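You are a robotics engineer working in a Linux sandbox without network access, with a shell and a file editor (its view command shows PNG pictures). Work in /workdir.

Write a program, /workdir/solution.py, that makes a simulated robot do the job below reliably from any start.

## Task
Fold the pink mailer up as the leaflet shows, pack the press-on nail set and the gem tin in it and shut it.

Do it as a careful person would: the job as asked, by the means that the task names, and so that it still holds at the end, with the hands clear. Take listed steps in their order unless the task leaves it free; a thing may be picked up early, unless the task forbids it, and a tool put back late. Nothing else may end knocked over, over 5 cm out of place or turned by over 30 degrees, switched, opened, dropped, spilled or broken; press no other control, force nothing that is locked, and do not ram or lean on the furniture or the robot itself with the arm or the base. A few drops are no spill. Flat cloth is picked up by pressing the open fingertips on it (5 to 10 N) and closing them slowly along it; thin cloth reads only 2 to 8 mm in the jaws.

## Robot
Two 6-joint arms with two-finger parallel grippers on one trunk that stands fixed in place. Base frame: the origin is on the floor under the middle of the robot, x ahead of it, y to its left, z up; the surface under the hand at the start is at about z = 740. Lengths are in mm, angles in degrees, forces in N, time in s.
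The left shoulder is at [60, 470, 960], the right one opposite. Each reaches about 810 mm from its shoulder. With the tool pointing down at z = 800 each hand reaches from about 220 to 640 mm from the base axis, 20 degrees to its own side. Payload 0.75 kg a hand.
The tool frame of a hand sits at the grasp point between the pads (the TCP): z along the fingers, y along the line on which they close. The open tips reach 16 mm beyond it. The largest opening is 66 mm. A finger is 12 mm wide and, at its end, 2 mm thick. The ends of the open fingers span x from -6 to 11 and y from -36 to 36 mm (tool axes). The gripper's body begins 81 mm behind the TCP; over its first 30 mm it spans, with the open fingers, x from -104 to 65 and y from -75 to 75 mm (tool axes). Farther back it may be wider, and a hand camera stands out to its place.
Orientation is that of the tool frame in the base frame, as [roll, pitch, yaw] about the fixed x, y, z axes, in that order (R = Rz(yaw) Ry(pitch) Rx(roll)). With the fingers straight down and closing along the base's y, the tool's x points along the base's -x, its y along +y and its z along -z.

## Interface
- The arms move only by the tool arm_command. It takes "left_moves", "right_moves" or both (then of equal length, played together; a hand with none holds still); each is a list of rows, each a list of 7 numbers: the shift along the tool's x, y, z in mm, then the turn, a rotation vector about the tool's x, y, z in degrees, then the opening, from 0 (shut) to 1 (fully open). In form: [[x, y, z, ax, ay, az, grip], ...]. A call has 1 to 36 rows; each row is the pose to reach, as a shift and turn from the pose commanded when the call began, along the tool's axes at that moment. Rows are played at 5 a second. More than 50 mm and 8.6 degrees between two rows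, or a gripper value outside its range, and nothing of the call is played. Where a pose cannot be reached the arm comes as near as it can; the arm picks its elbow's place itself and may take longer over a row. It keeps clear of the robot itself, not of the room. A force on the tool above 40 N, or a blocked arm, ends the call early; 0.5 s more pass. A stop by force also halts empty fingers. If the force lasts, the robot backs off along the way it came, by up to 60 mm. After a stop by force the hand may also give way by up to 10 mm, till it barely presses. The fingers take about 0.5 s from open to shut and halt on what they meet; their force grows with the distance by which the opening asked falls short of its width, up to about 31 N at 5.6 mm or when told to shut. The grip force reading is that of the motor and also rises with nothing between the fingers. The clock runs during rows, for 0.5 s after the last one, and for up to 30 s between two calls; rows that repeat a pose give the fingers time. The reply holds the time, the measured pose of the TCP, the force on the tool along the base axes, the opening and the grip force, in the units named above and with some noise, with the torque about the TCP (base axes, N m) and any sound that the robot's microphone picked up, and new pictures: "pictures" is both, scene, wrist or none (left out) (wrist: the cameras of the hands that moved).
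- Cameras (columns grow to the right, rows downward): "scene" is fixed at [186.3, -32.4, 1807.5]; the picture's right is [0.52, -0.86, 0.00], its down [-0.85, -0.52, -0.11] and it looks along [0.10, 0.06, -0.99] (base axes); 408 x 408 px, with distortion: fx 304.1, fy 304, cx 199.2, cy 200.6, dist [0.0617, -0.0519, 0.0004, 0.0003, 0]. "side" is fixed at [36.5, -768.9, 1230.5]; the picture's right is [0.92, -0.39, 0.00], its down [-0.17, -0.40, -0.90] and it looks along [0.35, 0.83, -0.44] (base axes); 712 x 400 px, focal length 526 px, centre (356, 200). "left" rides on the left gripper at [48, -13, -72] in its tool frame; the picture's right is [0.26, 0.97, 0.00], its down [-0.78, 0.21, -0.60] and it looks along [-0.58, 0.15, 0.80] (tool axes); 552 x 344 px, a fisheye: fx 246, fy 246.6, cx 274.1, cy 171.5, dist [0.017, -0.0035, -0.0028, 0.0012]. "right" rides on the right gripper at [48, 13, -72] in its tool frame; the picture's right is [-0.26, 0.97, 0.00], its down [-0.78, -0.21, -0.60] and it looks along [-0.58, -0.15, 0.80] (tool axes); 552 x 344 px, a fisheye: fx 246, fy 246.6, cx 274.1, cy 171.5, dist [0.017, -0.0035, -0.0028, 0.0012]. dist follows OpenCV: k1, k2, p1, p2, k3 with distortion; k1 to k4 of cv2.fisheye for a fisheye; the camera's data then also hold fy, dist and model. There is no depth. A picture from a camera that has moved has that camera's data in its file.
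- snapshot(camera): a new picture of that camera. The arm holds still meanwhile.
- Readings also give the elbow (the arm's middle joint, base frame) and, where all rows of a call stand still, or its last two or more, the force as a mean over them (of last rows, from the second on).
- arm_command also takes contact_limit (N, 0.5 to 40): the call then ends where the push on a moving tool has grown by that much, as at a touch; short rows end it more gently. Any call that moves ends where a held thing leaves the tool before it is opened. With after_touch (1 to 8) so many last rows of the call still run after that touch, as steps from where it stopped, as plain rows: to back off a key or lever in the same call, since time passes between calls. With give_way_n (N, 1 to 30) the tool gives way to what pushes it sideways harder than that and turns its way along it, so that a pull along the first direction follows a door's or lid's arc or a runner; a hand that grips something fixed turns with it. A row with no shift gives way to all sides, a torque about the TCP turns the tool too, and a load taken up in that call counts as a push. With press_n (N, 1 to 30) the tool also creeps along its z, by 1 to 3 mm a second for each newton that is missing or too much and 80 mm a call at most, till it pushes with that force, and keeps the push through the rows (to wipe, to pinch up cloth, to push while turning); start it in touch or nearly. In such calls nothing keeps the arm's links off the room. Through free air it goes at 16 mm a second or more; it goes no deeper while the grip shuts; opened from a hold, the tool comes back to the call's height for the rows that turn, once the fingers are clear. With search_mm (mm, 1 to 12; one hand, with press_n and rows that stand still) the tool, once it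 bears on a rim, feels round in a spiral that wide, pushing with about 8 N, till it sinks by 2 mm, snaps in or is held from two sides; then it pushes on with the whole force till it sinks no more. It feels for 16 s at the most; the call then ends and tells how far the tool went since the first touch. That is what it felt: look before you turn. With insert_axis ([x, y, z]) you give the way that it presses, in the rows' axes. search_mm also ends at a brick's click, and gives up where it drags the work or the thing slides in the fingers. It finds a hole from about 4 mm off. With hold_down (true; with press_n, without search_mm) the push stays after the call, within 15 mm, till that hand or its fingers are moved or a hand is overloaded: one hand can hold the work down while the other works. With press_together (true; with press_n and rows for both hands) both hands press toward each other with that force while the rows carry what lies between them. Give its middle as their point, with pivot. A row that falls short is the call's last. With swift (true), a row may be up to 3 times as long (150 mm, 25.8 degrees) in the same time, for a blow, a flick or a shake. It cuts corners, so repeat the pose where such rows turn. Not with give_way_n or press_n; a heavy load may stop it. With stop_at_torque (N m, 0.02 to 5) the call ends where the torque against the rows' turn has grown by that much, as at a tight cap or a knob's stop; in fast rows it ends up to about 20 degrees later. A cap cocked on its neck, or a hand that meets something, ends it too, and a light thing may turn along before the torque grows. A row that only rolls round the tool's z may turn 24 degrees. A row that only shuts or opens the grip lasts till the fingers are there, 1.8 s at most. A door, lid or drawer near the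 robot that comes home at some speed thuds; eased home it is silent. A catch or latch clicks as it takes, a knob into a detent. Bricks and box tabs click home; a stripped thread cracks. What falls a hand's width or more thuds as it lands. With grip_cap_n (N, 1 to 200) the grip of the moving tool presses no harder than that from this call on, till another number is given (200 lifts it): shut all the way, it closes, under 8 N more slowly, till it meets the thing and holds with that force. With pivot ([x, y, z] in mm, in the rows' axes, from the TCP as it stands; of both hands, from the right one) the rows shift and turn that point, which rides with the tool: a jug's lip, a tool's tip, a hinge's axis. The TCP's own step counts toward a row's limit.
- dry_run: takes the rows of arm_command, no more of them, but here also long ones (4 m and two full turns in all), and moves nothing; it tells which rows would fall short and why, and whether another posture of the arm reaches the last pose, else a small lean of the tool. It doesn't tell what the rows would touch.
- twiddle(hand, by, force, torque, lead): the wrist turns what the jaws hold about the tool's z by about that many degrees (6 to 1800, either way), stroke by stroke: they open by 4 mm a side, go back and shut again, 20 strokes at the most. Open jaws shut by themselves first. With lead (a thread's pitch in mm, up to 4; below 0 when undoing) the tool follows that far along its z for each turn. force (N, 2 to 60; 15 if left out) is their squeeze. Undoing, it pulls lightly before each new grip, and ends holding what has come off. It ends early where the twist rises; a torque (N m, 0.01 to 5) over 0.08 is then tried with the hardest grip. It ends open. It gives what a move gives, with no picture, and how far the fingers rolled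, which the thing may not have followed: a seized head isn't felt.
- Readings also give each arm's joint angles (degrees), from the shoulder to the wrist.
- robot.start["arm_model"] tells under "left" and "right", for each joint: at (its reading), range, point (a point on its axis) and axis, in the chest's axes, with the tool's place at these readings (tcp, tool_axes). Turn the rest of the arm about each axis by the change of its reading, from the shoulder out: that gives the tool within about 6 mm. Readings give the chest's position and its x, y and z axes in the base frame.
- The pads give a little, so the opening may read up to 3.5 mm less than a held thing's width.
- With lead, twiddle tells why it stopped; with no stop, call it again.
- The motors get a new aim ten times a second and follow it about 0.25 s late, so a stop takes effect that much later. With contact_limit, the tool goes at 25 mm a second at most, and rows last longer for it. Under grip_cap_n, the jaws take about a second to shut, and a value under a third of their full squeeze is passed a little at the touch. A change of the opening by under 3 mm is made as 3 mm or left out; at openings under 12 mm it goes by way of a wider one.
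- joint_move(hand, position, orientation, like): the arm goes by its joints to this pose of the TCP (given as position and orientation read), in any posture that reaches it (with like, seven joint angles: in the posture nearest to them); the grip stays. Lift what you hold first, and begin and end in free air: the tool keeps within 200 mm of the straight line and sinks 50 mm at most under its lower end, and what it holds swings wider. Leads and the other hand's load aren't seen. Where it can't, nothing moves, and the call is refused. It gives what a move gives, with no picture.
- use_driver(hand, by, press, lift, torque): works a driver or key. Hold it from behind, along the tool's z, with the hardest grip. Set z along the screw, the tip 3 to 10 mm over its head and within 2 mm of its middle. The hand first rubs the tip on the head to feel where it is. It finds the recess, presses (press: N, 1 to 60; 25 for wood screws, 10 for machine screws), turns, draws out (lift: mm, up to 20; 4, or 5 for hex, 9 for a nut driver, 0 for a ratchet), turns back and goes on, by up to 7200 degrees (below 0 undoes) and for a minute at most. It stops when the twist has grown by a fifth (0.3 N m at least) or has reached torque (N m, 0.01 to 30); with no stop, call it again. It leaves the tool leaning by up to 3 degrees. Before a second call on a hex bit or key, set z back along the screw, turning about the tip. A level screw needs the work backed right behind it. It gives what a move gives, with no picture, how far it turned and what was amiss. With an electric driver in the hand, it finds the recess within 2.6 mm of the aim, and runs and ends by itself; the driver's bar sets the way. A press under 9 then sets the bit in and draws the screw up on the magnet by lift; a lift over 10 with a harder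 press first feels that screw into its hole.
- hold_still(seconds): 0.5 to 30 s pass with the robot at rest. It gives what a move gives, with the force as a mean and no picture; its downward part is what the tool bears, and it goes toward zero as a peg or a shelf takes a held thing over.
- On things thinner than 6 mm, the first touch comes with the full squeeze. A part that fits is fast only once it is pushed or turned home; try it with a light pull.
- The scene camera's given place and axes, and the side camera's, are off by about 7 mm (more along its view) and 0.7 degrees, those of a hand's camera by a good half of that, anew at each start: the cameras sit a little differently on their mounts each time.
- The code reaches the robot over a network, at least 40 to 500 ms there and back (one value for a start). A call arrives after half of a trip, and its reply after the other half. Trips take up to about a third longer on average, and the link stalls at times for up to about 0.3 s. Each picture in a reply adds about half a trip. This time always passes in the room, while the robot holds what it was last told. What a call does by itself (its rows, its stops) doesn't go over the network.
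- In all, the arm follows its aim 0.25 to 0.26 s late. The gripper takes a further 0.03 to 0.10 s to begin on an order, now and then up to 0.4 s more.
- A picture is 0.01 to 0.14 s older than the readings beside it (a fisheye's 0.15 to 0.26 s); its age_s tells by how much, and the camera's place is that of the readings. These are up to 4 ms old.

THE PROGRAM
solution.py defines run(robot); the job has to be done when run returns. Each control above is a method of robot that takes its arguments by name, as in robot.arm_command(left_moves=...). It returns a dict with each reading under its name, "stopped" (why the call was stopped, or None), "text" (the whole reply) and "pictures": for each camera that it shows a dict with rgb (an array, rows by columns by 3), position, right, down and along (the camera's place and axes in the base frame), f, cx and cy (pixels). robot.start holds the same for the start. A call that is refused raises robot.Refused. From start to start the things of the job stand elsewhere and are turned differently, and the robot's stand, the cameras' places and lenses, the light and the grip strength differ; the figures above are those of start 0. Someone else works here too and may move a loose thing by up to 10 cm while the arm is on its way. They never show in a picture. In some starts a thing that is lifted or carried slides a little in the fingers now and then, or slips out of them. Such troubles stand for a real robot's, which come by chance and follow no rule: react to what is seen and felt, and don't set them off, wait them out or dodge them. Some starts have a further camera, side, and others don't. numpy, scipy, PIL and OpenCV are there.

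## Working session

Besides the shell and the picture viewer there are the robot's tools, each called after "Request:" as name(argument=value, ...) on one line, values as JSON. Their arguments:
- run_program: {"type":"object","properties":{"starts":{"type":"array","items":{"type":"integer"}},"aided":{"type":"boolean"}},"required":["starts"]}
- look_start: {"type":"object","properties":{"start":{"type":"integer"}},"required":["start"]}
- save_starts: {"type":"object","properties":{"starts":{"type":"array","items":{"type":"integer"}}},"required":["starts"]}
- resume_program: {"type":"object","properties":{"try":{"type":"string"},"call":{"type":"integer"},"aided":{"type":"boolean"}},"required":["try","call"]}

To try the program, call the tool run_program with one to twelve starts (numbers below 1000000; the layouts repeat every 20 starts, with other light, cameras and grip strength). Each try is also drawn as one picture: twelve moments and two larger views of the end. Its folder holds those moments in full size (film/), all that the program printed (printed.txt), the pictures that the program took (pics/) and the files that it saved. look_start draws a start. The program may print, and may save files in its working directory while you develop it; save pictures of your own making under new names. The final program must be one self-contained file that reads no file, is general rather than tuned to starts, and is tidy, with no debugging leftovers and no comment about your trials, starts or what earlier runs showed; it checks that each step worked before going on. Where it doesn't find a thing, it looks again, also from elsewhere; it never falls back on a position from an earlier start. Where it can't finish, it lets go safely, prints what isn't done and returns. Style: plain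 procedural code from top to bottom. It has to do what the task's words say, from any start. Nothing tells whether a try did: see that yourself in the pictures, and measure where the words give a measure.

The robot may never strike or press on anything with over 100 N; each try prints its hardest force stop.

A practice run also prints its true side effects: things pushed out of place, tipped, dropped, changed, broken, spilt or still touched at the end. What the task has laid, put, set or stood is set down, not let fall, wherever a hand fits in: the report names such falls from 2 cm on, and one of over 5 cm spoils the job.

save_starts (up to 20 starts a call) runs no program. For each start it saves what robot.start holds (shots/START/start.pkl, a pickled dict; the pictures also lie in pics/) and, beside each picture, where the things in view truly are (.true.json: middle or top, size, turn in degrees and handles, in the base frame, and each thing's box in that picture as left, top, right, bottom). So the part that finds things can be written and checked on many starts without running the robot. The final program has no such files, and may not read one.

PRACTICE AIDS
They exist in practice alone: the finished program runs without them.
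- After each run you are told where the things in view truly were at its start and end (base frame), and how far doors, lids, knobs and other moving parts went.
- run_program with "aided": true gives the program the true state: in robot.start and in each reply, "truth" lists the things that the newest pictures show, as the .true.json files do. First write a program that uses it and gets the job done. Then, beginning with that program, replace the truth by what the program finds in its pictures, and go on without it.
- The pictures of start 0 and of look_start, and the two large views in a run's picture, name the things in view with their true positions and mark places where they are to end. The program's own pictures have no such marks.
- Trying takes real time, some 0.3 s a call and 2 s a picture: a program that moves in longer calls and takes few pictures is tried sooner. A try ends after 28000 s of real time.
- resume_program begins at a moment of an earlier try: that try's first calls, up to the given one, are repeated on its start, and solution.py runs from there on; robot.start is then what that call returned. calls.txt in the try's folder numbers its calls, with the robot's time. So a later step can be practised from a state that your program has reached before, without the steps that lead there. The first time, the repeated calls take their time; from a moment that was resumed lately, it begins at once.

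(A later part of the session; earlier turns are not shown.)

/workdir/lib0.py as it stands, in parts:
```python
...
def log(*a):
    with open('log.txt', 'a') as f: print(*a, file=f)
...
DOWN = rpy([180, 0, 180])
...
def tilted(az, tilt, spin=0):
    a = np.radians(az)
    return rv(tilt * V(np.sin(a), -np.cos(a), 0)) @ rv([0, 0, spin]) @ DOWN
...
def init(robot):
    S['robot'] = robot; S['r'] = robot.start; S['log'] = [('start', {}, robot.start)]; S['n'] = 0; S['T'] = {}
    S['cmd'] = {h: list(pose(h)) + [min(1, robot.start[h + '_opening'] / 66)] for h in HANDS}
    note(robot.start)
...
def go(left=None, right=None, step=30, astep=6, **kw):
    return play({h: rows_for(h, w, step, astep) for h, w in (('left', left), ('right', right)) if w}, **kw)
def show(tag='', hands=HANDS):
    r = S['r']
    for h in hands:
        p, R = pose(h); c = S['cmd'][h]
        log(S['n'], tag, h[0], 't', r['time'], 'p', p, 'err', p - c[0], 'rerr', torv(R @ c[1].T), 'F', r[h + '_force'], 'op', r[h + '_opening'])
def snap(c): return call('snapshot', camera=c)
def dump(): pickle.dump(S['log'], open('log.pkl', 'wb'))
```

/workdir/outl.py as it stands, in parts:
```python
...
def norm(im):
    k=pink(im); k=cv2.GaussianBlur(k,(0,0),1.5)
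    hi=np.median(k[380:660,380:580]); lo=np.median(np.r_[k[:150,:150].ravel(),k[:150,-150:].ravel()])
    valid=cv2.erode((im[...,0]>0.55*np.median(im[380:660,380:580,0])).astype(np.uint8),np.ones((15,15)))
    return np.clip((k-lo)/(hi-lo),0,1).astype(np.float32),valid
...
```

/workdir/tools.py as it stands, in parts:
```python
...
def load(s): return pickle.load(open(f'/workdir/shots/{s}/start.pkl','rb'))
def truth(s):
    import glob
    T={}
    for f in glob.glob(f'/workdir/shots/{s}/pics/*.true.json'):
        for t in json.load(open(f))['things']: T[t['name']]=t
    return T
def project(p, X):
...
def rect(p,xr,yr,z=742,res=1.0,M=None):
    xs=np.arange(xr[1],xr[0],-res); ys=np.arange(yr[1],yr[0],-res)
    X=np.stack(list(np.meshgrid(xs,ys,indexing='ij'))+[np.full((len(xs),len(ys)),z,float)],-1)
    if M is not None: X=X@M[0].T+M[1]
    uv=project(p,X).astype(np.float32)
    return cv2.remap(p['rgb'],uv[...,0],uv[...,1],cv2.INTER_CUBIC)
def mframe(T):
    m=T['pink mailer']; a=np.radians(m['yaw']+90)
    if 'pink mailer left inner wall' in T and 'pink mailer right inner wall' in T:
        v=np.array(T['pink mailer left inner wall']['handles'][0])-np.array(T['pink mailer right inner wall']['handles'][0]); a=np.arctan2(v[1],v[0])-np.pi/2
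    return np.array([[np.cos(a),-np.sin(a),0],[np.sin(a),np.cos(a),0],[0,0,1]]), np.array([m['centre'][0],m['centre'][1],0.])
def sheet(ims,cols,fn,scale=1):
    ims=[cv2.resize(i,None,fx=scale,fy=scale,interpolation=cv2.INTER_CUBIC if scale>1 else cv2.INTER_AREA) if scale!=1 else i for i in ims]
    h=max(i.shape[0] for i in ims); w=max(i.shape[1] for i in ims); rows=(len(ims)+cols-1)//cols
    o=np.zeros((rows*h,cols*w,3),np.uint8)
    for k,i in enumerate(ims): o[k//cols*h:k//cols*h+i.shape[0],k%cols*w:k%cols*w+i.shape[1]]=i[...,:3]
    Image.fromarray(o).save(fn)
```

```bash
cd /workdir; cut -c1-200 runs/003_start18/log.txt; cat >> tools.py <<'E'
import glob
def rundir(n): return glob.glob('/workdir/runs/%03d_*'%n)[0]
def rlog(n): return pickle.load(open(rundir(n)+'/log.pkl','rb'))
def pics(n,cams=None):
    return [(i,c,p) for i,(tag,cmd,r) in enumerate(rlog(n)) for c,p in r.get('pictures',{}).items() if cams is None or c in cams]
def lab(im,t):
    im=np.ascontiguousarray(im).copy(); cv2.putText(im,str(t),(4,16),0,0.55,(0,0,0),3); cv2.putText(im,str(t),(4,16),0,0.55,(255,255,0),1); return im
E
python3 -c "
from tools import *
P=pics(3)[4:]
sheet([lab(p['rgb'],i) for i,c,p in P[:16]],4,'v/a.png',0.7)
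sheet([lab(p['rgb'],i) for i,c,p in P[32:]],3,'v/b.png',1)
"
```

```text
3  r t 4.8 p [372.6  -1.7 851. ] err [ 2.6 -1.7  1. ] rerr [-0.3 -0.1 -0. ] F [-8.9, -13.2, 0.5] op 66.1
5  r t 6.9 p [374.3   0.4 786.8] err [4.3 0.4 6.8] rerr [ 0.2 -0.5  0. ] F [1.0, 1.1, 4.4] op 66.1
7  r t 9.6 p [373.3  -3.8 771. ] err [ 3.3 -3.8 -9. ] rerr [-1.2  0.5 -0.2] F [6.9, 10.2, -5.8] op 66.1
STOPPED 8 None ["right hand out of reach, approached as far as the arm can: row 5 (row 5: the arm can't take that pose from this posture; short by 5.0 mm and 5.0 degrees)"]
9  r t 12.3 p [370.9 -19.8 773. ] err [0. 0. 0.] rerr [0. 0. 0.] F [3.9, 6.8, -6.6] op 66.1
STOPPED 10 None ["right hand out of reach, approached as far as the arm can: row 1 (row 1: the arm can't take that pose from this posture; short by 2.0 mm and 4.0 degrees)"]
11  r t 14.1 p [368.9 -20.5 773.4] err [0. 0. 0.] rerr [0. 0. 0.] F [2.2, 7.3, -7.1] op 66.1
STOPPED 12 None ["right hand out of reach, approached as far as the arm can: row 1 (row 1: the arm can't take that pose from this posture; short by 1.0 mm and 5.0 degrees)"]
13  r t 15.8 p [368.1 -20.1 773.5] err [0. 0. 0.] rerr [0. 0. 0.] F [2.2, 6.5, -6.1] op 66.1
15  r t 20.0 p [369.5 -30.  788.6] err [-0.5  0.   8.6] rerr [ 0.5 -0.1  0.9] F [-6.2, -6.1, 3.0] op 66.1
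17  r t 22.5 p [333.3  -2.2 790.2] err [ 3.3 -2.2 10.2] rerr [0.6 0.1 0.1] F [-6.3, -11.5, 2.3] op 66.1
STOPPED 18 None ['right hand out of reach, approached as far as the arm can: row 6 (row 6: joint 6 at its end (1 is at the shoulder); short by 1.0 mm and 5.0 degrees)']
19  r t 25.2 p [333.9  -3.9 778.3] err [0. 0. 0.] rerr [0. 0. 0.] F [7.2, 10.9, -4.9] op 66.1
21  r t 29.3 p [332.2  -0.8 780.1] err [ 2.2 -0.8  0.1] rerr [ 0.4 -0.  -1.2] F [5.9, 10.0, -5.0] op 66.1
23  r t 33.2 p [331.8  -1.4 780.8] err [ 1.8 -1.4  0.8] rerr [ 0.2 -0.2 -1.2] F [3.8, 5.9, -3.7] op 66.1
25  r t 36.4 p [330.6  -1.5 781.3] err [ 0.6 -1.5  1.3] rerr [ 0.2 -0.  -0.8] F [0.5, 1.9, -3.5] op 66.1
27  r t 39.1 p [330.2 -74.7 785.8] err [0.2 5.3 5.8] rerr [ 0.9 -0.6 -0.3] F [3.4, 4.6, -2.6] op 66.1
29  r t 44.1 p [ 326.3 -149.1  858.4] err [-3.7  0.9  8.4] rerr [ 1.4 -0.7  0.3] F [-6.4, -6.7, 1.0] op 66.1
31  r t 46.8 p [371.3  -2.8 859.9] err [ 1.3 -2.8  9.9] rerr [ 1.1 -0.4 -0.3] F [-9.2, -12.7, -0.6] op 66.1
33  r t 48.9 p [373.9   2.6 794.5] err [ 3.9  2.6 14.5] rerr [ 1.5 -0.7 -0.4] F [1.1, 0.8, 2.0] op 66.1
36  l t 57.5 p [371.5   1.8 851. ] err [1.5 1.8 1. ] rerr [ 0.2 -0.1 -0.3] F [-8.3, 13.2, -0.2] op 66.1
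38  l t 59.5 p [374.4  -1.8 785.3] err [ 4.4 -1.8  5.3] rerr [-0.3 -0.5 -0.2] F [1.1, -0.7, 2.8] op 66.1
40  l t 62.0 p [372.8   3.6 769. ] err [  2.8   3.6 -11. ] rerr [1.6 0.5 0.1] F [6.7, -9.4, -5.2] op 66.1
STOPPED 41 None ["left hand out of reach, approached as far as the arm can: row 5 (row 5: the arm can't take that pose from this posture; short by 4.0 mm and 5.0 degrees)"]
42  l t 64.6 p [371.1  17.5 776.1] err [0. 0. 0.] rerr [0. 0. 0.] F [2.7, -6.4, -3.0] op 65.5
44  l t 67.2 p [368.1  32.8 786.2] err [-1.9  2.8  6.2] rerr [-0.2 -0.3  1.1] F [-6.5, 4.3, 4.8] op 66.1
STOPPED 45 None ['left hand out of reach, approached as far as the arm can: row 5 (row 5: joint 6 at its end (1 is at the shoulder); short by 1.0 mm and 5.0 degrees)']
46  l t 69.6 p [369.5  30.7 787.1] err [0. 0. 0.] rerr [0. 0. 0.] F [0.4, -1.5, 2.5] op 66.1
STOPPED 47 None ['left hand out of reach, approached as far as the arm can: row 1 (row 1: joint 6 at its end (1 is at the shoulder); short by 1.0 mm and 5.0 degrees)']
48  l t 71.3 p [370.1  31.9 785.7] err [0. 0. 0.] rerr [0. 0. 0.] F [0.0, -0.5, 0.7] op 66.1
STOPPED 49 None ['left hand out of reach, approached as far as the arm can: row 1 (row 1: joint 6 at its end (1 is at the shoulder); short by 3.0 mm and 5.0 degrees)']
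50  l t 73.1 p [370.3  33.8 783.5] err [0. 0. 0.] rerr [0. 0. 0.] F [2.3, -0.6, 0.6] op 66.1
STOPPED 51 None ['left hand out of reach, approached as far as the arm can: row 1 (row 1: joint 6 at its end (1 is at the shoulder); short by 2.0 mm and 3.0 degrees)']
52  l t 74.9 p [368.3  35.5 778.5] err [0. 0. 0.] rerr [0. 0. 0.] F [2.2, -1.5, -2.7] op 66.1
STOPPED 53 None ['left hand out of reach, approached as far as the arm can: row 1 (row 1: joint 6 at its end (1 is at the shoulder); short by 7.0 mm and 4.0 degrees)']
54  l t 76.6 p [366.8  35.6 776.6] err [0. 0. 0.] rerr [0. 0. 0.] F [5.2, -4.2, -2.4] op 66.1
STOPPED 55 None ['left hand out of reach, approached as far as the arm can: row 2 (row 2: joint 6 at its end (1 is at the shoulder); short by 5.0 mm and 6.0 degrees)']
56  l t 78.5 p [363.1  36.1 774.3] err [0. 0. 0.] rerr [0. 0. 0.] F [1.0, -0.4, -1.2] op 65.5
STOPPED 57 None ['left hand out of reach, approached as far as the arm can: row 7 (row 7: joint 6 at its end (1 is at the shoulder); short by 4.0 mm and 3.0 degrees)']
58  l t 81.5 p [347.9  26.  775.4] err [0. 0. 0.] rerr [0. 0. 0.] F [-3.5, 5.4, 0.5] op 66.1
60  l t 85.8 p [328.7  75.5 775.9] err [-1.3 -4.5 -4.1] rerr [ 0.3  0.3 -0.2] F [5.5, -5.8, -7.0] op 66.1
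STOPPED 61 None ['left hand out of reach, approached as far as the arm can: row 10 (row 10: joint 6 at its end (1 is at the shoulder); short by 5.0 mm and 5.0 degrees)']
62  l t 89.3 p [328.8 120.1 810.8] err [0. 0. 0.] rerr [0. 0. 0.] F [0.8, 0.4, -6.2] op 66.1
STOPPED 63 None ['left hand out of reach, approached as far as the arm can: row 1 (row 1: joint 6 at its end (1 is at the shoulder); short by 15.0 mm and 5.0 degrees)']
64  l t 91.0 p [330.2 119.4 812.8] err [0. 0. 0.] rerr [0. 0. 0.] F [-0.2, 2.0, -6.6] op 66.1
STOPPED 65 None ['left hand out of reach, approached as far as the arm can: row 1 (row 1: joint 6 at its end (1 is at the shoulder); short by 15.0 mm and 5.0 degrees)']
66  l t 92.7 p [331.3 116.9 814.9] err [0. 0. 0.] rerr [0. 0. 0.] F [-1.5, 3.3, -2.1] op 66.1
STOPPED 67 None ['left hand out of reach, approached as far as the arm can: row 1 (row 1: joint 6 at its end (1 is at the shoulder); short by 9.0 mm and 2.0 degrees)']
STOPPED 68 None ['left hand out of reach, approached as far as the arm can: row 4 (row 4: joint 6 at its end (1 is at the shoulder); short by 4.0 mm and 3.0 degrees)']
69  l t 96.1 p [332.  132.4 836.8] err [0. 0. 0.] rerr [0. 0. 0.] F [-0.9, -0.9, -2.6] op 66.1
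69  r t 96.1 p [ 304.6 -290.2  922.9] err [0. 0. 0.] rerr [0. 0. 0.] F [-4.2, -4.6, -0.4] op 66.1
76  l t 106.5 p [333.4 131.3 838.3] err [ 1.4 -1.1  1.5] rerr [-0.3 -0.1  0.1] F [-0.9, 0.3, -1.8] op 66.1
76  r t 106.5 p [334.8 -59.4 859.5] err [ 4.8  0.6 -0.5] rerr [-0.7 -0.3 -0.1] F [-2.7, -5.7, 0.7] op 65.5
STOPPED 77 None ['left hand out of reach, approached as far as the arm can: row 1 (row 1: joint 6 at its end (1 is at the shoulder); short by 19.0 mm and 3.0 degrees)']
79  l t 112.0 p [333.4 139.2 840. ] err [0.  0.7 0.1] rerr [0.1 0.1 0. ] F [4.9, -5.5, -4.6] op 66.1
79  r t 112.0 p [557.5 -11.8 906.9] err [-2.5 -1.8  6.9] rerr [ 0.8  0.6 -0.3] F [-5.1, -6.7, 4.0] op 65.5
81  l t 114.1 p [333.4 139.4 840.1] err [0.  0.9 0.2] rerr [0.1 0.1 0.1] F [4.4, -5.0, -2.9] op 66.1
81  r t 114.1 p [560.2  38.1 927.1] err [ 0.2 -1.9  7.1] rerr [0.9 0.6 0.3] F [-7.1, -9.7, 2.9] op 65.5
```

View /workdir/v/a.png

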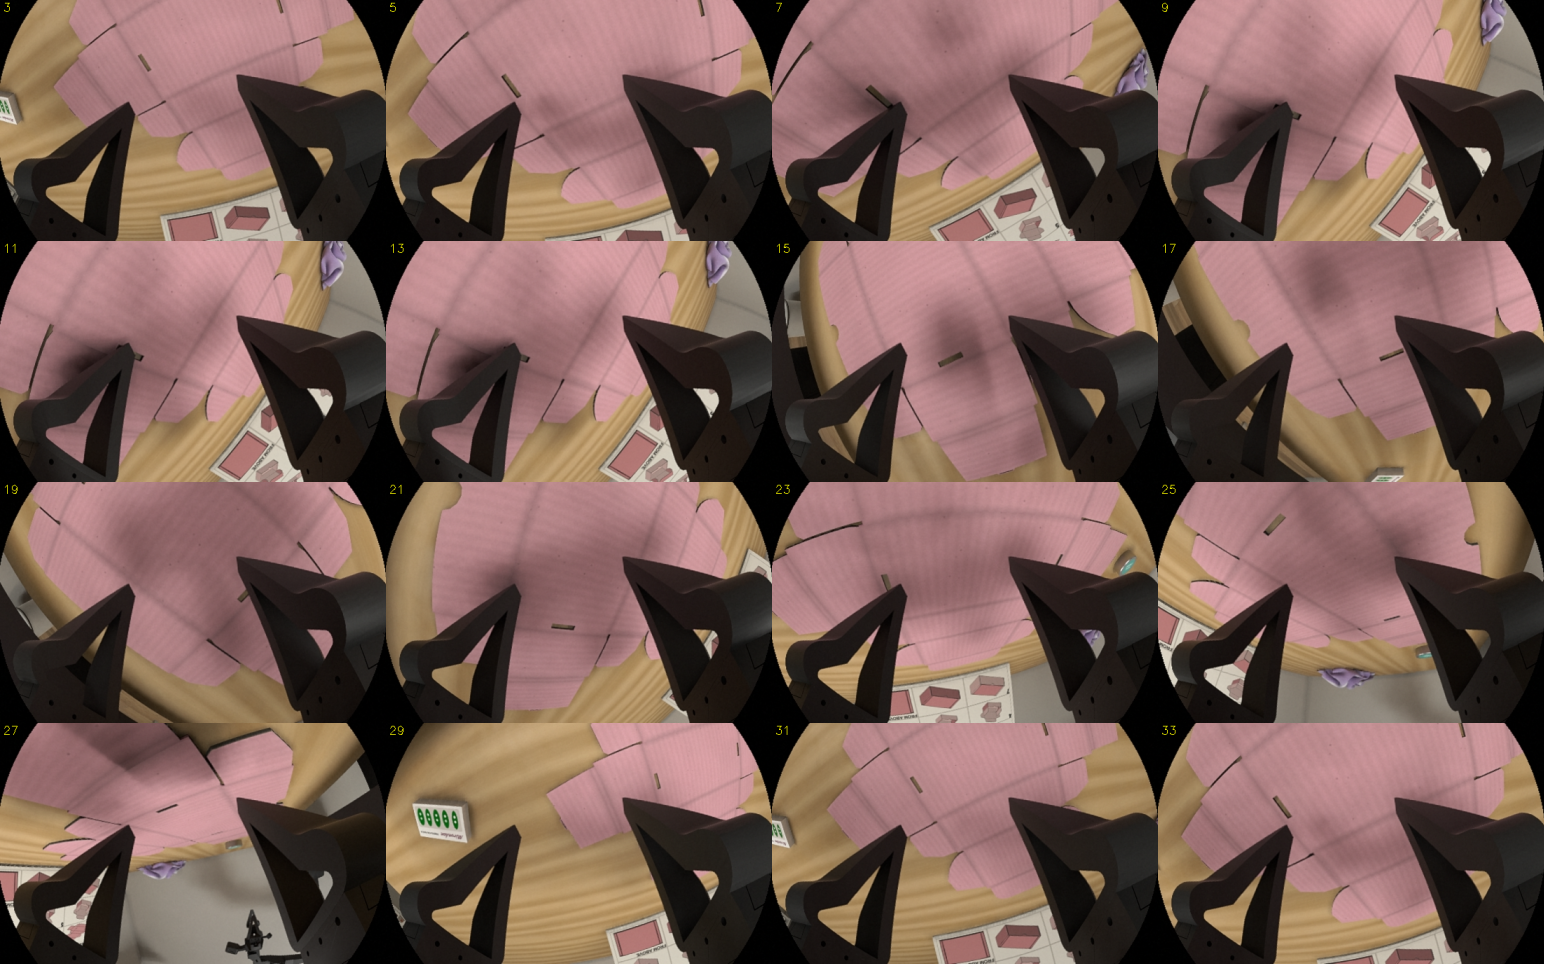

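View /workdir/v/b.png

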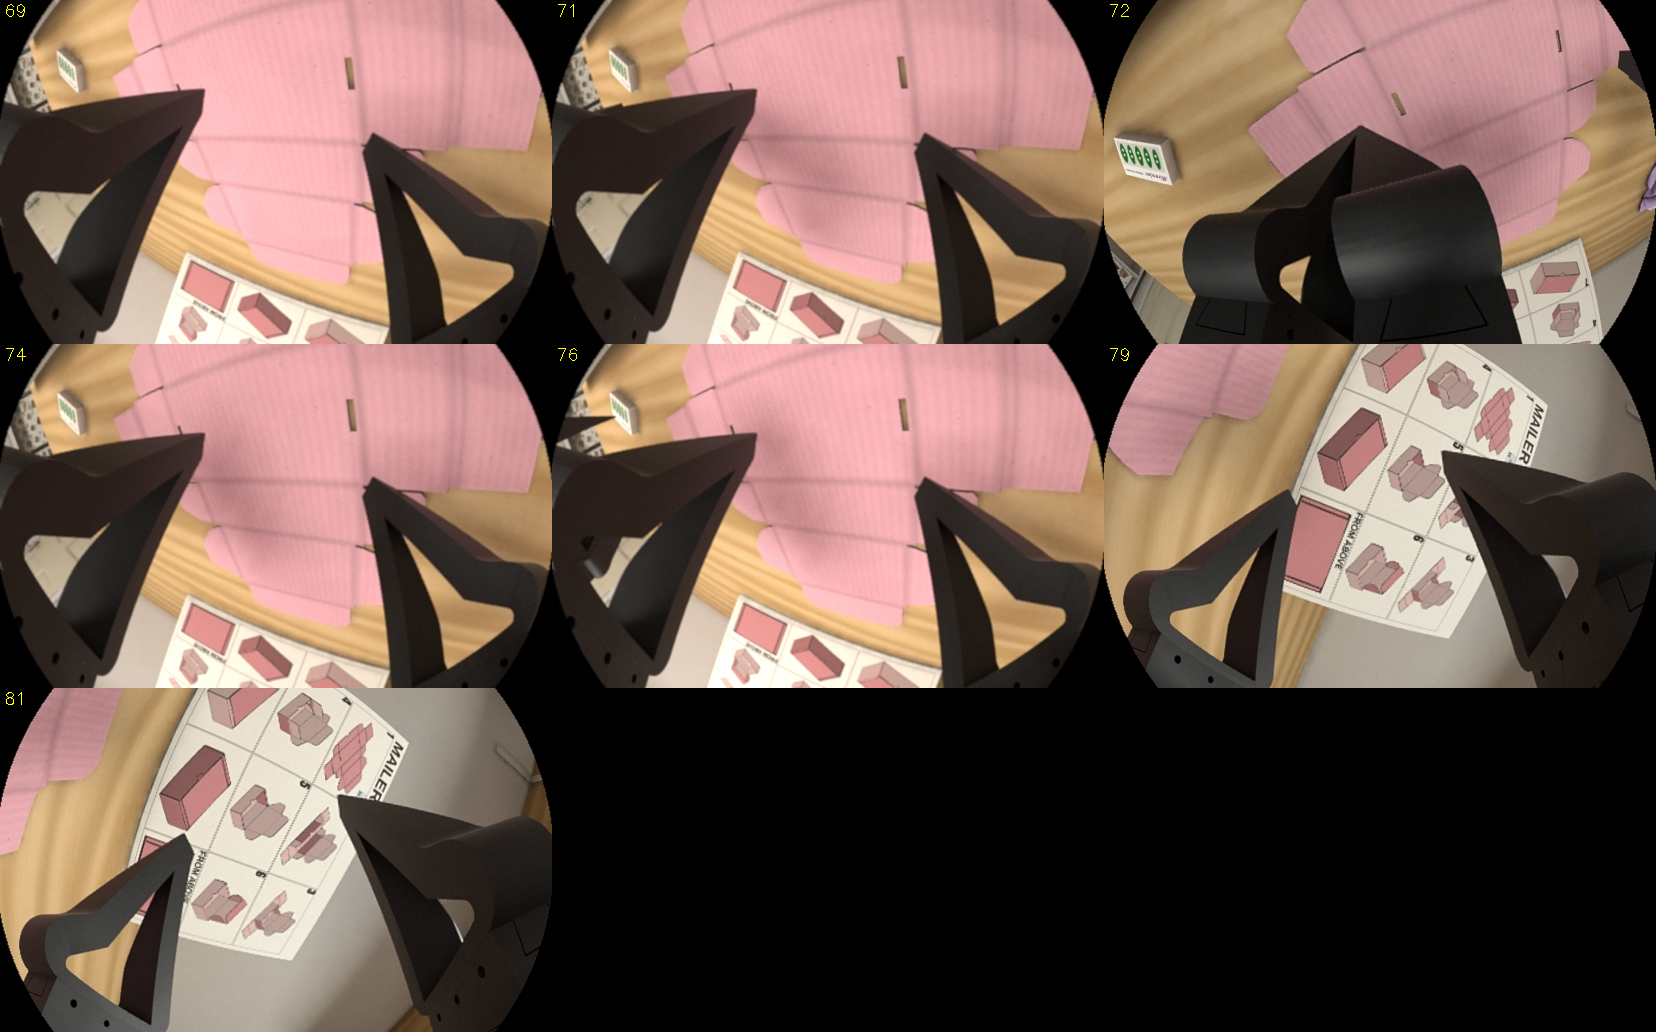

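```bash
cd /workdir; cat > kin.py <<'E'
import numpy as np
from scipy.spatial.transform import Rotation as Rot
def Rx(a): c,s=np.cos(a),np.sin(a); return np.array([[1,0,0],[0,c,-s],[0,s,c]])
def Ry(a): c,s=np.cos(a),np.sin(a); return np.array([[c,0,s],[0,1,0],[-s,0,c]])
def Rz(a): c,s=np.cos(a),np.sin(a); return np.array([[c,-s,0],[s,c,0],[0,0,1]])
def fk_model(m,q):
    R=np.eye(3); t=np.zeros(3); pts=[];axs=[]
    for i in range(7):
        a=np.array(m['axis'][i]); p=np.array(m['point'][i])
        if not a.any(): continue
        a/=np.linalg.norm(a)
        pts.append(R@p+t+[0,0,960.2]); axs.append(R@a)
        Q=Rot.from_rotvec(a*np.radians(q[i]-m['at'][i])).as_matrix()
        t=t+R@(p-Q@p); R=R@Q
    return R@np.array(m['tcp'])+t+[0,0,960.2], R@np.array(m['tool_axes']).T, np.array(pts), np.array(axs)
E
python3 -c "
from tools import *; from kin import *
np.set_printoptions(precision=3,suppress=True)
for s in (0,18):
  am=load(s)['arm_model']
  for h in ('left','right'):
    p,R,pts,axs=fk_model(am[h],[0]*7); print(h,p,R,pts,axs,sep='\n') if s==0 else print(p)
L=rlog(3); am=L[0][2]['arm_model']
for i in (3,7,9,15,19,27,44,46,62):
    r=L[i][2]; h='right' if i<34 else 'left'; print(i,r[h+'_joint angles'],fk_model(am[h],r[h+'_joint angles'])[0]-r[h+'_position'])
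"
```

```text
left
[ 119.509  470.025 1759.953]
[[ 1.     0.001 -0.001]
 [-0.001  1.     0.   ]
 [ 0.001 -0.     1.   ]]
[[  60.     470.     912.2  ]
 [  60.     470.     960.2  ]
 [ 119.559  469.992 1260.22 ]
 [ 119.578  469.999 1460.177]
 [ 119.623  470.023 1560.213]
 [ 119.678  470.022 1664.936]]
[[ 0.  0. -1.]
 [ 0.  1.  0.]
 [ 0.  1.  0.]
 [-0. -0. -1.]
 [ 0.  1. -0.]
 [ 0. -0. -1.]]
right
[ 119.454 -470.004 1759.967]
[[ 1.    -0.001 -0.001]
 [ 0.001  1.     0.   ]
 [ 0.001  0.     1.   ]]
[[  60.    -470.     912.1  ]
 [  60.    -470.     960.2  ]
 [ 119.527 -469.978 1260.219]
 [ 119.536 -469.953 1460.221]
 [ 119.542 -470.052 1560.226]
 [ 119.509 -469.99  1664.947]]
[[ 0.  0.  1.]
 [-0.  1.  0.]
 [-0.  1.  0.]
 [-0. -0.  1.]
 [-0.  1.  0.]
 [ 0. -0.  1.]]
[ 119.378  470.02  1759.852]
[ 119.479 -470.063 1759.994]
3 [56.4, 50.2, 0.0, 50.4, -0.2, 79.6, 56.4] [-0.459  0.08   0.499]
7 [57.3, 42.6, 0.0, 85.8, -7.1, 28.3, 62.9] [-0.035 -0.072  0.466]
9 [56.4, 37.9, 0.0, 101.9, -47.0, 3.7, 122.8] [-0.405  0.013  0.242]
15 [48.8, 39.2, 0.0, 89.1, 29.4, 35.8, 116.1] [-0.099  0.459  0.16 ]
19 [59.5, 42.8, 0.0, 80.9, 0.2, 43.6, 174.8] [0.246 0.315 0.197]
27 [43.3, 32.5, 0.0, 116.1, 97.0, 31.2, -134.7] [-0.305  0.049  0.071]
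44 [44.1, 38.4, 0.0, 102.0, -96.8, -30.0, 152.7] [0.199 0.445 0.096]
46 [44.0, 38.7, 0.0, 101.7, -95.1, -30.5, 174.8] [ 0.196 -0.03   0.42 ]
62 [49.6, 21.6, 0.0, 115.9, -162.7, -22.1, 174.3] [-0.193 -0.002  0.249]
```

```bash
cd /workdir; cat >> kin.py <<'E'
SG={'right':1,'left':-1}
def fk(h,q):
    s=SG[h]; q=np.radians(q); sh=np.array([60,-470*s,960.2])
    A=Rz(s*q[0]); B=A@Ry(q[1]); el=sh+B@[59.55,0,300]; C=B@Ry(q[3]); w=el+C@[0,0,300]; D=C@Rz(s*q[4]); E=D@Ry(q[5]); R=E@Rz(s*q[6])
    p=w+R@[0,0,199.75]
    return p,R,np.array([sh,sh,el,w,w,w]),np.array([[0,0,s],A[:,1],A[:,1],s*C[:,2],D[:,1],s*E[:,2]])
def ik(h,p,R):
    s=SG[h]; w=np.asarray(p,float)-R@[0,0,199.75]-[60,-470*s,960.2]
    a=np.arctan2(w[1],w[0]); r=np.hypot(w[0],w[1]); d=np.linalg.norm(w); L1=np.hypot(59.55,300); L2=300; off=np.arctan2(59.55,300)
    c=(d*d-L1*L1-L2*L2)/(2*L1*L2)
    e=np.arccos(np.clip(c,-1,1)); q3=e+off
    q1=np.arctan2(r,w[2])-np.arctan2(L2*np.sin(e),L1+L2*np.cos(e))-off
    M=(Rz(a)@Ry(q1+q3)).T@R
    q5=np.arccos(np.clip(M[2,2],-1,1)); q4=np.arctan2(M[1,2],M[0,2]); q6=np.arctan2(M[2,1],-M[2,0])
    return np.degrees([s*a,q1,0,q3,s*q4,q5,s*q6]),d
E
cat > fit0.py <<'E'
from tools import *
from scipy.spatial.transform import Rotation as Rot
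from scipy.ndimage import map_coordinates
HALF=[(-102,0),(-103.5,6),(-111,13),(-111,83),(-108,86),(-107.5,108),(-93,133),(-55,133),(-52.5,135),(-52.5,147),(-48.5,154),(-45.5,212),(45.5,212),(48.5,154),(52.5,147),(52.5,135),(55,133),(93,133),(107.5,108),(108,86),(113,82),(123.5,103),(133,112.5),(151,125.3),(160,127.5),(184.5,127.5),(201,82),(210,72.5),(243,72.5),(254,69),(260.5,60),(263,50),(263,0)]
OUT=np.array(HALF+[(x,-y) for x,y in HALF[::-1][1:-1]],float)
def samples(poly,step=5):
    P=[];N=[]
    for a,b in zip(poly,np.roll(poly,-1,0)):
        L=np.linalg.norm(b-a)
        if L<9: continue
        n=int(L/step); t=(b-a)/L
        for u in (np.arange(n)+.5)/n: P.append(a+(b-a)*u); N.append([-t[1],t[0]])
    return np.array(P),np.array(N)
P2,N2=samples(OUT)
P3=np.c_[P2,np.full(len(P2),743.)]; N3=np.c_[N2,np.zeros(len(P2))]
def pink(im):
    f=im.astype(np.float32)+4
    return np.log(f[...,2]/f[...,1])+0.5*np.log(f[...,0]/f[...,1])
def camR(p): return Rot.from_matrix(np.array([p['right'],p['down'],p['along']]).T).as_matrix()
def withpose(p,R,t): return {**p,'position':t,'right':R[:,0],'down':R[:,1],'along':R[:,2]}
def fitcam(p,M,dbg=False):
    k=cv2.GaussianBlur(pink(p['rgb']),(0,0),0.8); br=p['rgb'].max(-1).astype(np.float32)
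    X=P3@M[0].T+M[1]; Nn=N3@M[0].T
    R=camR(p); t=np.array(p['position'],float); R0=R.copy(); t0=t.copy()
    for rng in (30,20,12,6,4,3,3):
        c=withpose(p,R,t); uv=project(c,X); tan=project(c,X+np.cross([0,0,1],Nn))-uv; n=np.c_[tan[:,1],-tan[:,0]]; n/=np.linalg.norm(n,axis=1)[:,None]
        n*=np.sign(np.sum(n*(project(c,X+Nn)-uv),1))[:,None]
        s=np.arange(-rng-3,rng+3.1,0.5); q=uv[:,None]+n[:,None]*s[None,:,None]
        v=map_coordinates(k,[q[...,1],q[...,0]],order=1,cval=np.nan); b=map_coordinates(br,[q[...,1],q[...,0]],order=1,cval=0)
        g=v[:,2:-10]-v[:,10:-2]; ok=(b[:,:-12]>90)&(b[:,12:]>75); g=np.where(ok&np.isfinite(g),g,0)
        j=g.argmax(1); gm=g.max(1); w=np.clip(g-0.7*gm[:,None],0,None)*(abs(np.arange(g.shape[1])[None]-j[:,None])<6); d=(w*s[6:-6]).sum(1)/np.maximum(w.sum(1),1e-9)
        good=(gm>0.17)&(j>0)&(j<g.shape[1]-1); tg=uv+n*d[:,None]
        for it in range(5):
            def res(x):
                return np.sum((project(withpose(p,Rot.from_rotvec(x[:3]).as_matrix()@R,t+x[3:]),X[good])-tg[good])*n[good],1)
            r=res(np.zeros(6)); J=np.stack([(res(e*h)-r)/h for e,h in zip(np.eye(6),[1e-4]*3+[1e-2]*3)],1)
            sc=max(0.7,rng/5); w=1/(1+(r/sc)**2)/sc**2
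            Pm=np.diag([1/0.06**2]*3+[1/15**2]*3); x0=np.r_[Rot.from_matrix(R@R0.T).as_rotvec(),t-t0]
            x=-np.linalg.solve(J.T@(J*w[:,None])+Pm,J.T@(w*r)+Pm@x0); R=Rot.from_rotvec(x[:3]).as_matrix()@R; t=t+x[3:]
    return R,t,(abs(r)<1.2).sum(),np.median(abs(r))
if __name__=='__main__':
    np.set_printoptions(precision=1,suppress=True,linewidth=200)
    L=rlog(3); M=mframe(truth(18)); ims=[]; out=[]
    for i,c,p in pics(3,('left','right'))[:34]:
        R,t,n,e=fitcam(p,M); r=L[i][2]; dR=R@camR(p).T; tcp=np.array(r[c+'_position'])
        print(i,c,n,round(e,2),'dcam',t-p['position'],'drot',Rot.from_matrix(dR).as_rotvec(degrees=True),'dtcp',t+dR@(tcp-p['position'])-tcp,np.array(r[c+'_joint angles'])[[0,1,3,4,5,6]])
        out.append((i,c,R,t,n,e))
        if n>80: ims.append(rect(withpose(p,R,t),(-140,290),(-240,240),743,0.5,M))
    pickle.dump(out,open('fit3.pkl','wb'))
    sheet(ims[:6],3,'v/a.png',0.6)
E
python3 fit0.py
```

```text
0 right 117 0.22 dcam [-0.2  8.2  0.6] drot [ 4.1 -0.3 -2.7] dtcp [-0.4 11.3 -0.1] [43.  17.2 82.1  0.  82.  42.7]
0 left 154 0.18 dcam [ 8.   0.5 -1.2] drot [-1.5  0.5 -0.4] dtcp [ 7.4 -1.7 -2. ] [40.9  9.  81.9  0.  90.3 40.7]
3 right 132 0.18 dcam [-1.9  9.   3.2] drot [ 4.2  0.4 -2.7] dtcp [-2.9 12.2  2. ] [56.4 50.2 50.4 -0.2 79.6 56.4]
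5 right 114 0.2 dcam [-1.8  9.9  3.2] drot [ 4.1  0.3 -3. ] dtcp [-2.7 12.5  2.1] [56.3 55.1 53.6 -0.2 70.9 56.4]
7 right 118 0.21 dcam [-2.4 10.3  8.1] drot [ 4.2  0.6 -3.3] dtcp [-2.6 10.8  7.9] [57.3 42.6 85.8 -7.1 28.3 62.9]
9 right 103 0.18 dcam [-4.6  8.1 13.5] drot [ 4.   3.1 -2.4] dtcp [-7.4  9.3 10.3] [ 56.4  37.9 101.9 -47.    3.7 122.8]
11 right 103 0.18 dcam [-3.8  8.3 14.1] drot [ 3.9  3.1 -2.2] dtcp [-6.6  9.5 11. ] [ 56.2  37.6 102.7 -49.8   2.3 124.3]
13 right 103 0.17 dcam [-3.3  8.5 14.4] drot [ 3.9  3.  -2.3] dtcp [-6.1  9.8 11.4] [ 56.2  37.6 102.8 -47.8   2.  123.6]
15 right 103 0.38 dcam [ 9.2 -4.2  4.6] drot [ 2.6 -0.5 -4.7] dtcp [9.  0.7 4. ] [ 48.8  39.2  89.1  29.4  35.8 116.1]
17 right 80 0.25 dcam [5.6 0.6 5. ] drot [ 4.   0.4 -3.4] dtcp [2.4 6.7 2. ] [ 59.6  49.1  64.8   0.4  65.6 149.3]
19 right 86 0.18 dcam [ 4.9 -3.5  5.1] drot [ 3.9  0.6 -3.7] dtcp [2.8 3.7 4. ] [ 59.5  42.8  80.9   0.2  43.6 174.8]
21 right 122 0.17 dcam [2.2 7.  8.9] drot [ 4.2  0.7 -3.4] dtcp [0.  9.8 6.8] [ 61.4  39.8  88.2  -7.8  32.3 108.4]
23 right 144 0.25 dcam [-5.3 10.5  4.8] drot [ 4.2  1.  -3.2] dtcp [-4.6 10.9  5.8] [61.5 39.7 88.3 -8.  32.5 38.7]
25 right 138 0.21 dcam [-10.6   6.1   0.5] drot [ 4.1  1.  -3. ] dtcp [-8.2  7.7  4.3] [ 61.5  39.6  88.3  -7.7  32.7 -12. ]
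27 right 154 0.21 dcam [-8.6 -5.  -0.4] drot [-1.2  0.7 -5.2] dtcp [-1.1 -7.  -2.4] [  43.3   32.5  116.1   97.    31.2 -134.7]
29 right 83 0.37 dcam [-0.6  9.8  1.9] drot [ 4.  -0.1 -3.4] dtcp [-1.1 11.9  1.3] [ 50.2  20.3 102.6   0.5  55.7  49.5]
31 right 141 0.19 dcam [-1.7  9.   3.6] drot [ 4.2  0.4 -2.7] dtcp [-2.7 12.   2.5] [56.2 48.1 52.7  0.3 78.1 56.4]
33 right 117 0.2 dcam [-1.6  9.6  3.6] drot [ 4.1  0.3 -3. ] dtcp [-2.5 12.2  2.6] [56.3 53.7 54.8  0.3 69.8 56.6]
36 left 155 0.27 dcam [9.  0.2 0.9] drot [-1.5  1.  -0.2] dtcp [ 7.9 -1.8 -0.2] [56.5 50.  50.8 -0.2 79.3 56.2]
38 left 114 0.18 dcam [ 9.  -2.4  0.9] drot [-1.2  1.   0.1] dtcp [ 7.8 -3.7 -0.2] [56.4 55.5 53.  -0.2 71.  56.2]
40 left 114 0.16 dcam [11.  -2.3  3. ] drot [-1.   0.6  0.4] dtcp [10.4 -2.8  2.5] [57.4 43.  85.4 -7.3 28.6 62.9]
42 left 105 0.18 dcam [13.9  0.7  4.2] drot [-0.6  0.3  0.9] dtcp [13.7  1.3  3.9] [ 56.4  37.8 101.7 -48.    3.4 123.4]
44 left 85 0.15 dcam [14.6 -6.5  3.8] drot [-0.7 -0.2  1.5] dtcp [15.9 -5.8  4.5] [ 44.1  38.4 102.  -96.8 -30.  152.7]
46 left 68 0.11 dcam [14.9 -3.4  2.5] drot [-0.5 -0.1  1.5] dtcp [15.8 -2.9  2.8] [ 44.   38.7 101.7 -95.1 -30.5 174.8]
48 left 65 0.11 dcam [15.1 -2.8  2.3] drot [-0.5 -0.1  1.4] dtcp [15.9 -2.4  2.6] [ 44.   38.7 102.1 -94.1 -30.1 174.9]
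50 left 60 0.08 dcam [14.9 -1.8  1.6] drot [-0.6 -0.2  1.4] dtcp [15.8 -1.7  2. ] [ 44.   38.7 102.6 -92.7 -29.5 174.9]
52 left 52 0.11 dcam [15.3 -1.6  0.6] drot [-0.7 -0.3  1.3] dtcp [16.3 -1.6  1.1] [ 44.5  38.7 103.7 -90.2 -27.9 175.2]
54 left 42 0.05 dcam [15.5 -2.   0.1] drot [-0.7 -0.5  1.2] dtcp [16.6 -2.   0.7] [ 45.   38.7 104.  -89.9 -27.  175.7]
56 left 52 0.07 dcam [14.9 -2.4  1.6] drot [-0.6 -0.3  1.5] dtcp [15.8 -2.1  2. ] [ 45.8  38.4 103.9 -93.8 -25.2 175.2]
58 left 85 0.12 dcam [13.9 -9.5  3.8] drot [-1.1  0.   1.4] dtcp [14.8 -9.3  4.4] [  49.5   38.3   97.4 -130.2  -27.   175.6]
60 left 99 0.13 dcam [  2.6 -11.8   5. ] drot [-1.1 -0.2  1.4] dtcp [  4.7 -11.8   6.7] [ 43.3  33.9 115.2 -85.1 -31.2  47. ]
62 left 122 0.13 dcam [  8.5 -11.2   2. ] drot [-1.8 -0.2  1. ] dtcp [  9.4 -11.8   3.5] [  49.6   21.6  115.9 -162.7  -22.1  174.3]
64 left 121 0.12 dcam [  8.7 -11.7   2.2] drot [-1.8 -0.2  1. ] dtcp [  9.6 -12.3   3.7] [  49.6   21.6  115.4 -163.8  -22.6  175.7]
66 left 120 0.12 dcam [  8.7 -11.2   2.3] drot [-1.8 -0.2  1. ] dtcp [  9.6 -11.8   3.8] [  49.6   21.5  114.9 -163.5  -22.9  175.8]
```

```bash
cd /workdir; cat > cal0.py <<'E'
from fit0 import *; from kin import *
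from scipy.optimize import least_squares
np.set_printoptions(precision=2,suppress=True,linewidth=200)
L=rlog(3); F=pickle.load(open('fit3.pkl','rb'))
def rv(v): return Rot.from_rotvec(v,degrees=True).as_matrix()
for h in ('right','left'):
    D=[]
    for i,c,R,t,n,e in F:
        if c!=h or n<75: continue
        r=L[i][2]; p=r['pictures'][c]; q=np.array(r[h+'_joint angles']); D.append((i,q,camR(p),np.array(p['position']),R,t,np.array(r[h+'_position']),Rot.from_euler('xyz',r[h+'_orientation'],degrees=True).as_matrix()))
    def model(x,d):
        i,q,Rc,tc,R,t,tcp,Rt=d
        p0,R0,pts,ax=fk(h,q)
        # gravity torques (N m) from lumped masses
        ms=[(pts[2]*0.7+pts[1]*0.3,0.9,1),((pts[2]+pts[3])/2,0.75,2),(pts[3]*0.6+p0*0.4,0.9,5)]
        tau=np.array([sum(m*9.81e-3*np.cross(c-pts[j],[0,0,-1])@ax[j] for c,m,k in ms if k>=j) for j in range(6)])
        dq=x[:6]+tau*np.r_[0,x[18:22],0]+np.tanh(tau/0.15)*np.r_[0,0,0,x[22:24],0]
        p1,R1,_,_=fk(h,q+np.insert(dq,2,0))
        dR=R1@R0.T; Rm=dR@Rc@rv(x[6:9]); tm=p1+dR@(tc-p0)+R1@x[9:12]
        B=rv(x[12:15]); return B@Rm, B@(tm-[350,0,740])+[350,0,740]+x[15:18]
    for name,sig in (('off+mount',[3]*6+[.5]*3+[3]*3+[1e-3,1e-3,.3]+[.7,.7,1e-3]+[1e-3]*6),('+base',[3]*6+[.5]*3+[3]*3+[1]*3+[5]*3+[1e-3]*6),('+grav',[3]*6+[.5]*3+[3]*3+[1e-3,1e-3,.3]+[.7,.7,1e-3]+[1]*6),('all',[3]*6+[.5]*3+[3]*3+[1]*3+[5]*3+[1]*6)):
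        def res(x):
            o=[]
            for d in D:
                Rm,tm=model(x,d); o.append(np.r_[tm-d[5],Rot.from_matrix(Rm@d[4].T).as_rotvec(degrees=True)*2])
            return np.r_[np.ravel(o),x/sig]
        s=least_squares(res,np.zeros(24),x_scale=sig); r=s.fun[:-24].reshape(-1,6)
        print(h,name,'rms',np.sqrt((r**2).mean(0)),'\n   dq',s.x[:6],'cam',s.x[6:12],'base',s.x[12:18],'g',s.x[18:])
        if name=='+grav':
            for d,a in zip(D,r): print('      ',d[0],a)
E
python3 cal0.py
```

```text
right off+mount rms [1.1  1.48 0.93 0.7  0.52 0.45] 
   dq [-0.   -1.31  1.51  2.07 -3.28  2.42] cam [ 0.14  0.05 -0.02 -0.15  5.21  3.11] base [ 0.    0.   -0.06 -1.09 -1.7   0.  ] g [ 0.  0.  0. -0.  0. -0.]
right +base rms [0.65 0.55 0.71 0.51 0.44 0.37] 
   dq [-0.03 -0.02  0.03  1.78 -3.27  1.72] cam [-0.08  0.03 -0.08  0.11  5.66  3.7 ] base [ 0.34  0.74 -0.78 -5.82 -5.53  4.83] g [-0.  0.  0.  0.  0.  0.]
right +grav rms [1.15 1.27 0.83 0.9  0.38 0.47] 
   dq [-0.05 -1.31  0.84  2.19 -3.28  2.23] cam [ 0.07  0.03 -0.03 -0.07  5.08  1.97] base [ 0.    0.   -0.13 -0.92 -1.35  0.  ] g [ 0.01  0.21  0.05 -0.49  0.5  -0.16]
       0 [-3.02  1.21 -1.01 -1.12 -0.49 -0.21]
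       3 [-0.07  1.78 -0.39 -1.19  0.   -0.26]
       5 [ 0.36  1.43  0.14 -0.98  0.02 -0.23]
       7 [ 1.56 -0.36  0.39  0.37  0.2   0.03]
       9 [ 1.52 -1.59 -0.62  1.25 -0.75  0.95]
       11 [ 0.33 -1.8  -1.19  1.34 -0.45  0.74]
       13 [ 0.27 -2.16 -1.3   1.38 -0.56  0.8 ]
       15 [ 0.59  1.56  1.27 -0.57 -0.18  0.09]
       17 [-0.71  0.99 -0.28 -0.88 -0.3   0.15]
       19 [-0.24  0.35  0.36  0.07 -0.46  0.16]
       21 [ 1.3  -0.73  0.71  0.37  0.42  0.14]
       23 [-0.18 -0.34  0.42  0.07 -0.02 -0.15]
       25 [ 0.48 -0.11  0.09  0.24 -0.13 -0.6 ]
       27 [ 1.37 -0.46  1.94 -0.56  0.45  0.86]
       29 [-1.84 -0.37 -0.53 -0.93 -0.56 -0.44]
       31 [-0.1   1.73 -0.51 -1.14 -0.02 -0.22]
       33 [ 0.26  1.62 -0.01 -1.02  0.   -0.29]
right all rms [0.65 0.47 0.69 0.48 0.42 0.34] 
   dq [-0.04  0.42 -0.59  1.75 -3.36  1.66] cam [-0.08  0.05 -0.07  0.11  5.68  3.33] base [ 0.44  0.71 -0.86 -5.73 -5.03  6.08] g [-0.03  0.19  0.08 -0.16  0.21  0.19]
left off+mount rms [0.74 0.9  0.68 0.52 0.34 0.4 ] 
   dq [-0.28 -0.63 -0.    1.41  0.56 -0.18] cam [-0.06 -0.28 -0.06 -9.24 -2.    6.35] base [-0.    0.   -0.18 -0.08  0.33 -0.  ] g [-0.  0. -0. -0. -0. -0.]
left +base rms [0.5  0.82 0.52 0.45 0.39 0.36] 
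   dq [-0.2  -0.3  -0.31  1.33  0.57 -0.34] cam [-0.15 -0.06  0.11 -9.18 -2.37  5.51] base [-0.43  0.22  0.02 -0.29  0.5   1.  ] g [ 0.  0. -0.  0. -0.  0.]
left +grav rms [0.62 0.81 0.6  0.69 0.34 0.19] 
   dq [-0.29 -0.23 -0.18  1.26  0.57 -0.33] cam [ 0.03 -0.27 -0.05 -8.97 -2.04  5.55] base [-0.    0.   -0.11 -0.16  0.38 -0.  ] g [-0.03  0.02 -0.04 -0.   -0.68 -0.12]
       0 [-1.16 -1.24 -0.1   0.6   0.6   0.34]
       36 [-0.52 -1.49  0.15  0.96  0.01  0.35]
       38 [ 0.    0.39  0.32  0.39 -0.15  0.  ]
       40 [ 0.72 -0.73  0.05  0.47 -0.36  0.12]
       42 [ 0.49 -0.81 -1.1   0.06 -0.76  0.02]
       44 [ 0.05  0.04 -0.42 -1.27 -0.07  0.25]
       58 [-0.99  0.95 -0.37 -1.1  -0.36  0.1 ]
       60 [0.07 0.55 1.48 0.63 0.15 0.27]
       62 [ 0.68  0.33  0.29  0.35  0.04 -0.06]
       64 [ 0.49  0.88  0.07  0.26  0.05 -0.09]
       66 [ 0.48  0.35  0.09  0.3   0.02 -0.1 ]
left all rms [0.42 0.7  0.43 0.65 0.27 0.25] 
   dq [-0.19 -0.23 -0.54  1.14  0.58 -0.35] cam [-0.03 -0.04  0.12 -9.05 -2.46  4.68] base [-0.4   0.2   0.03 -0.45  0.71  0.  ] g [-0.    0.04 -0.06  0.05 -0.62 -0.  ]
```

```bash
cd /workdir; cat > e3.py <<'E'
def run(robot):
    init(robot)
    go(left=[([330,300,950],DOWN,1)], right=[([330,-200,950],DOWN,1)])
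    go(left=[([330,130,900],tilted(-90,25,-90),1)], right=[([330,-70,880],DOWN,1)]); snap('left'); show()
    go(right=[([330,-40,860],DOWN,1)]); snap('left'); show()
    go(right=[([330,-40,860],DOWN,0)]); go(right=[([330,-40,860],DOWN,0,3)]); snap('left'); snap('right')
    go(right=[([330,-70,880],DOWN,0),([330,-50,860],tilted(0,0,-90),0)]); snap('left'); show()
    go(right=[([330,-50,860],tilted(0,0,-90),1,3)]); snap('left'); show()
    go(right=[([330,-50,860],tilted(0,0,-90),0.5,3)]); snap('left'); snap('right'); show()
    go(right=[([330,-50,860],tilted(0,0,-90),0.2,3)]); snap('right'); show()
    dump()
E
cat lib0.py e3.py > solution.py; python3 -c "
from kin import *; from lib0 import *
print(ik('left',[330,130,900],tilted(-90,25,-90)), ik('right',[330,-50,860],tilted(0,0,-90)))"
```

```text
(array([ 43.4,  11.6,   0. , 110.9,  26.8,  43. , -64. ]), np.float64(390.9261469386616)) (array([ 57.3,  35. ,   0. ,  76.9,  -0. ,  68.1, 147.3]), np.float64(509.1269021570162))
```

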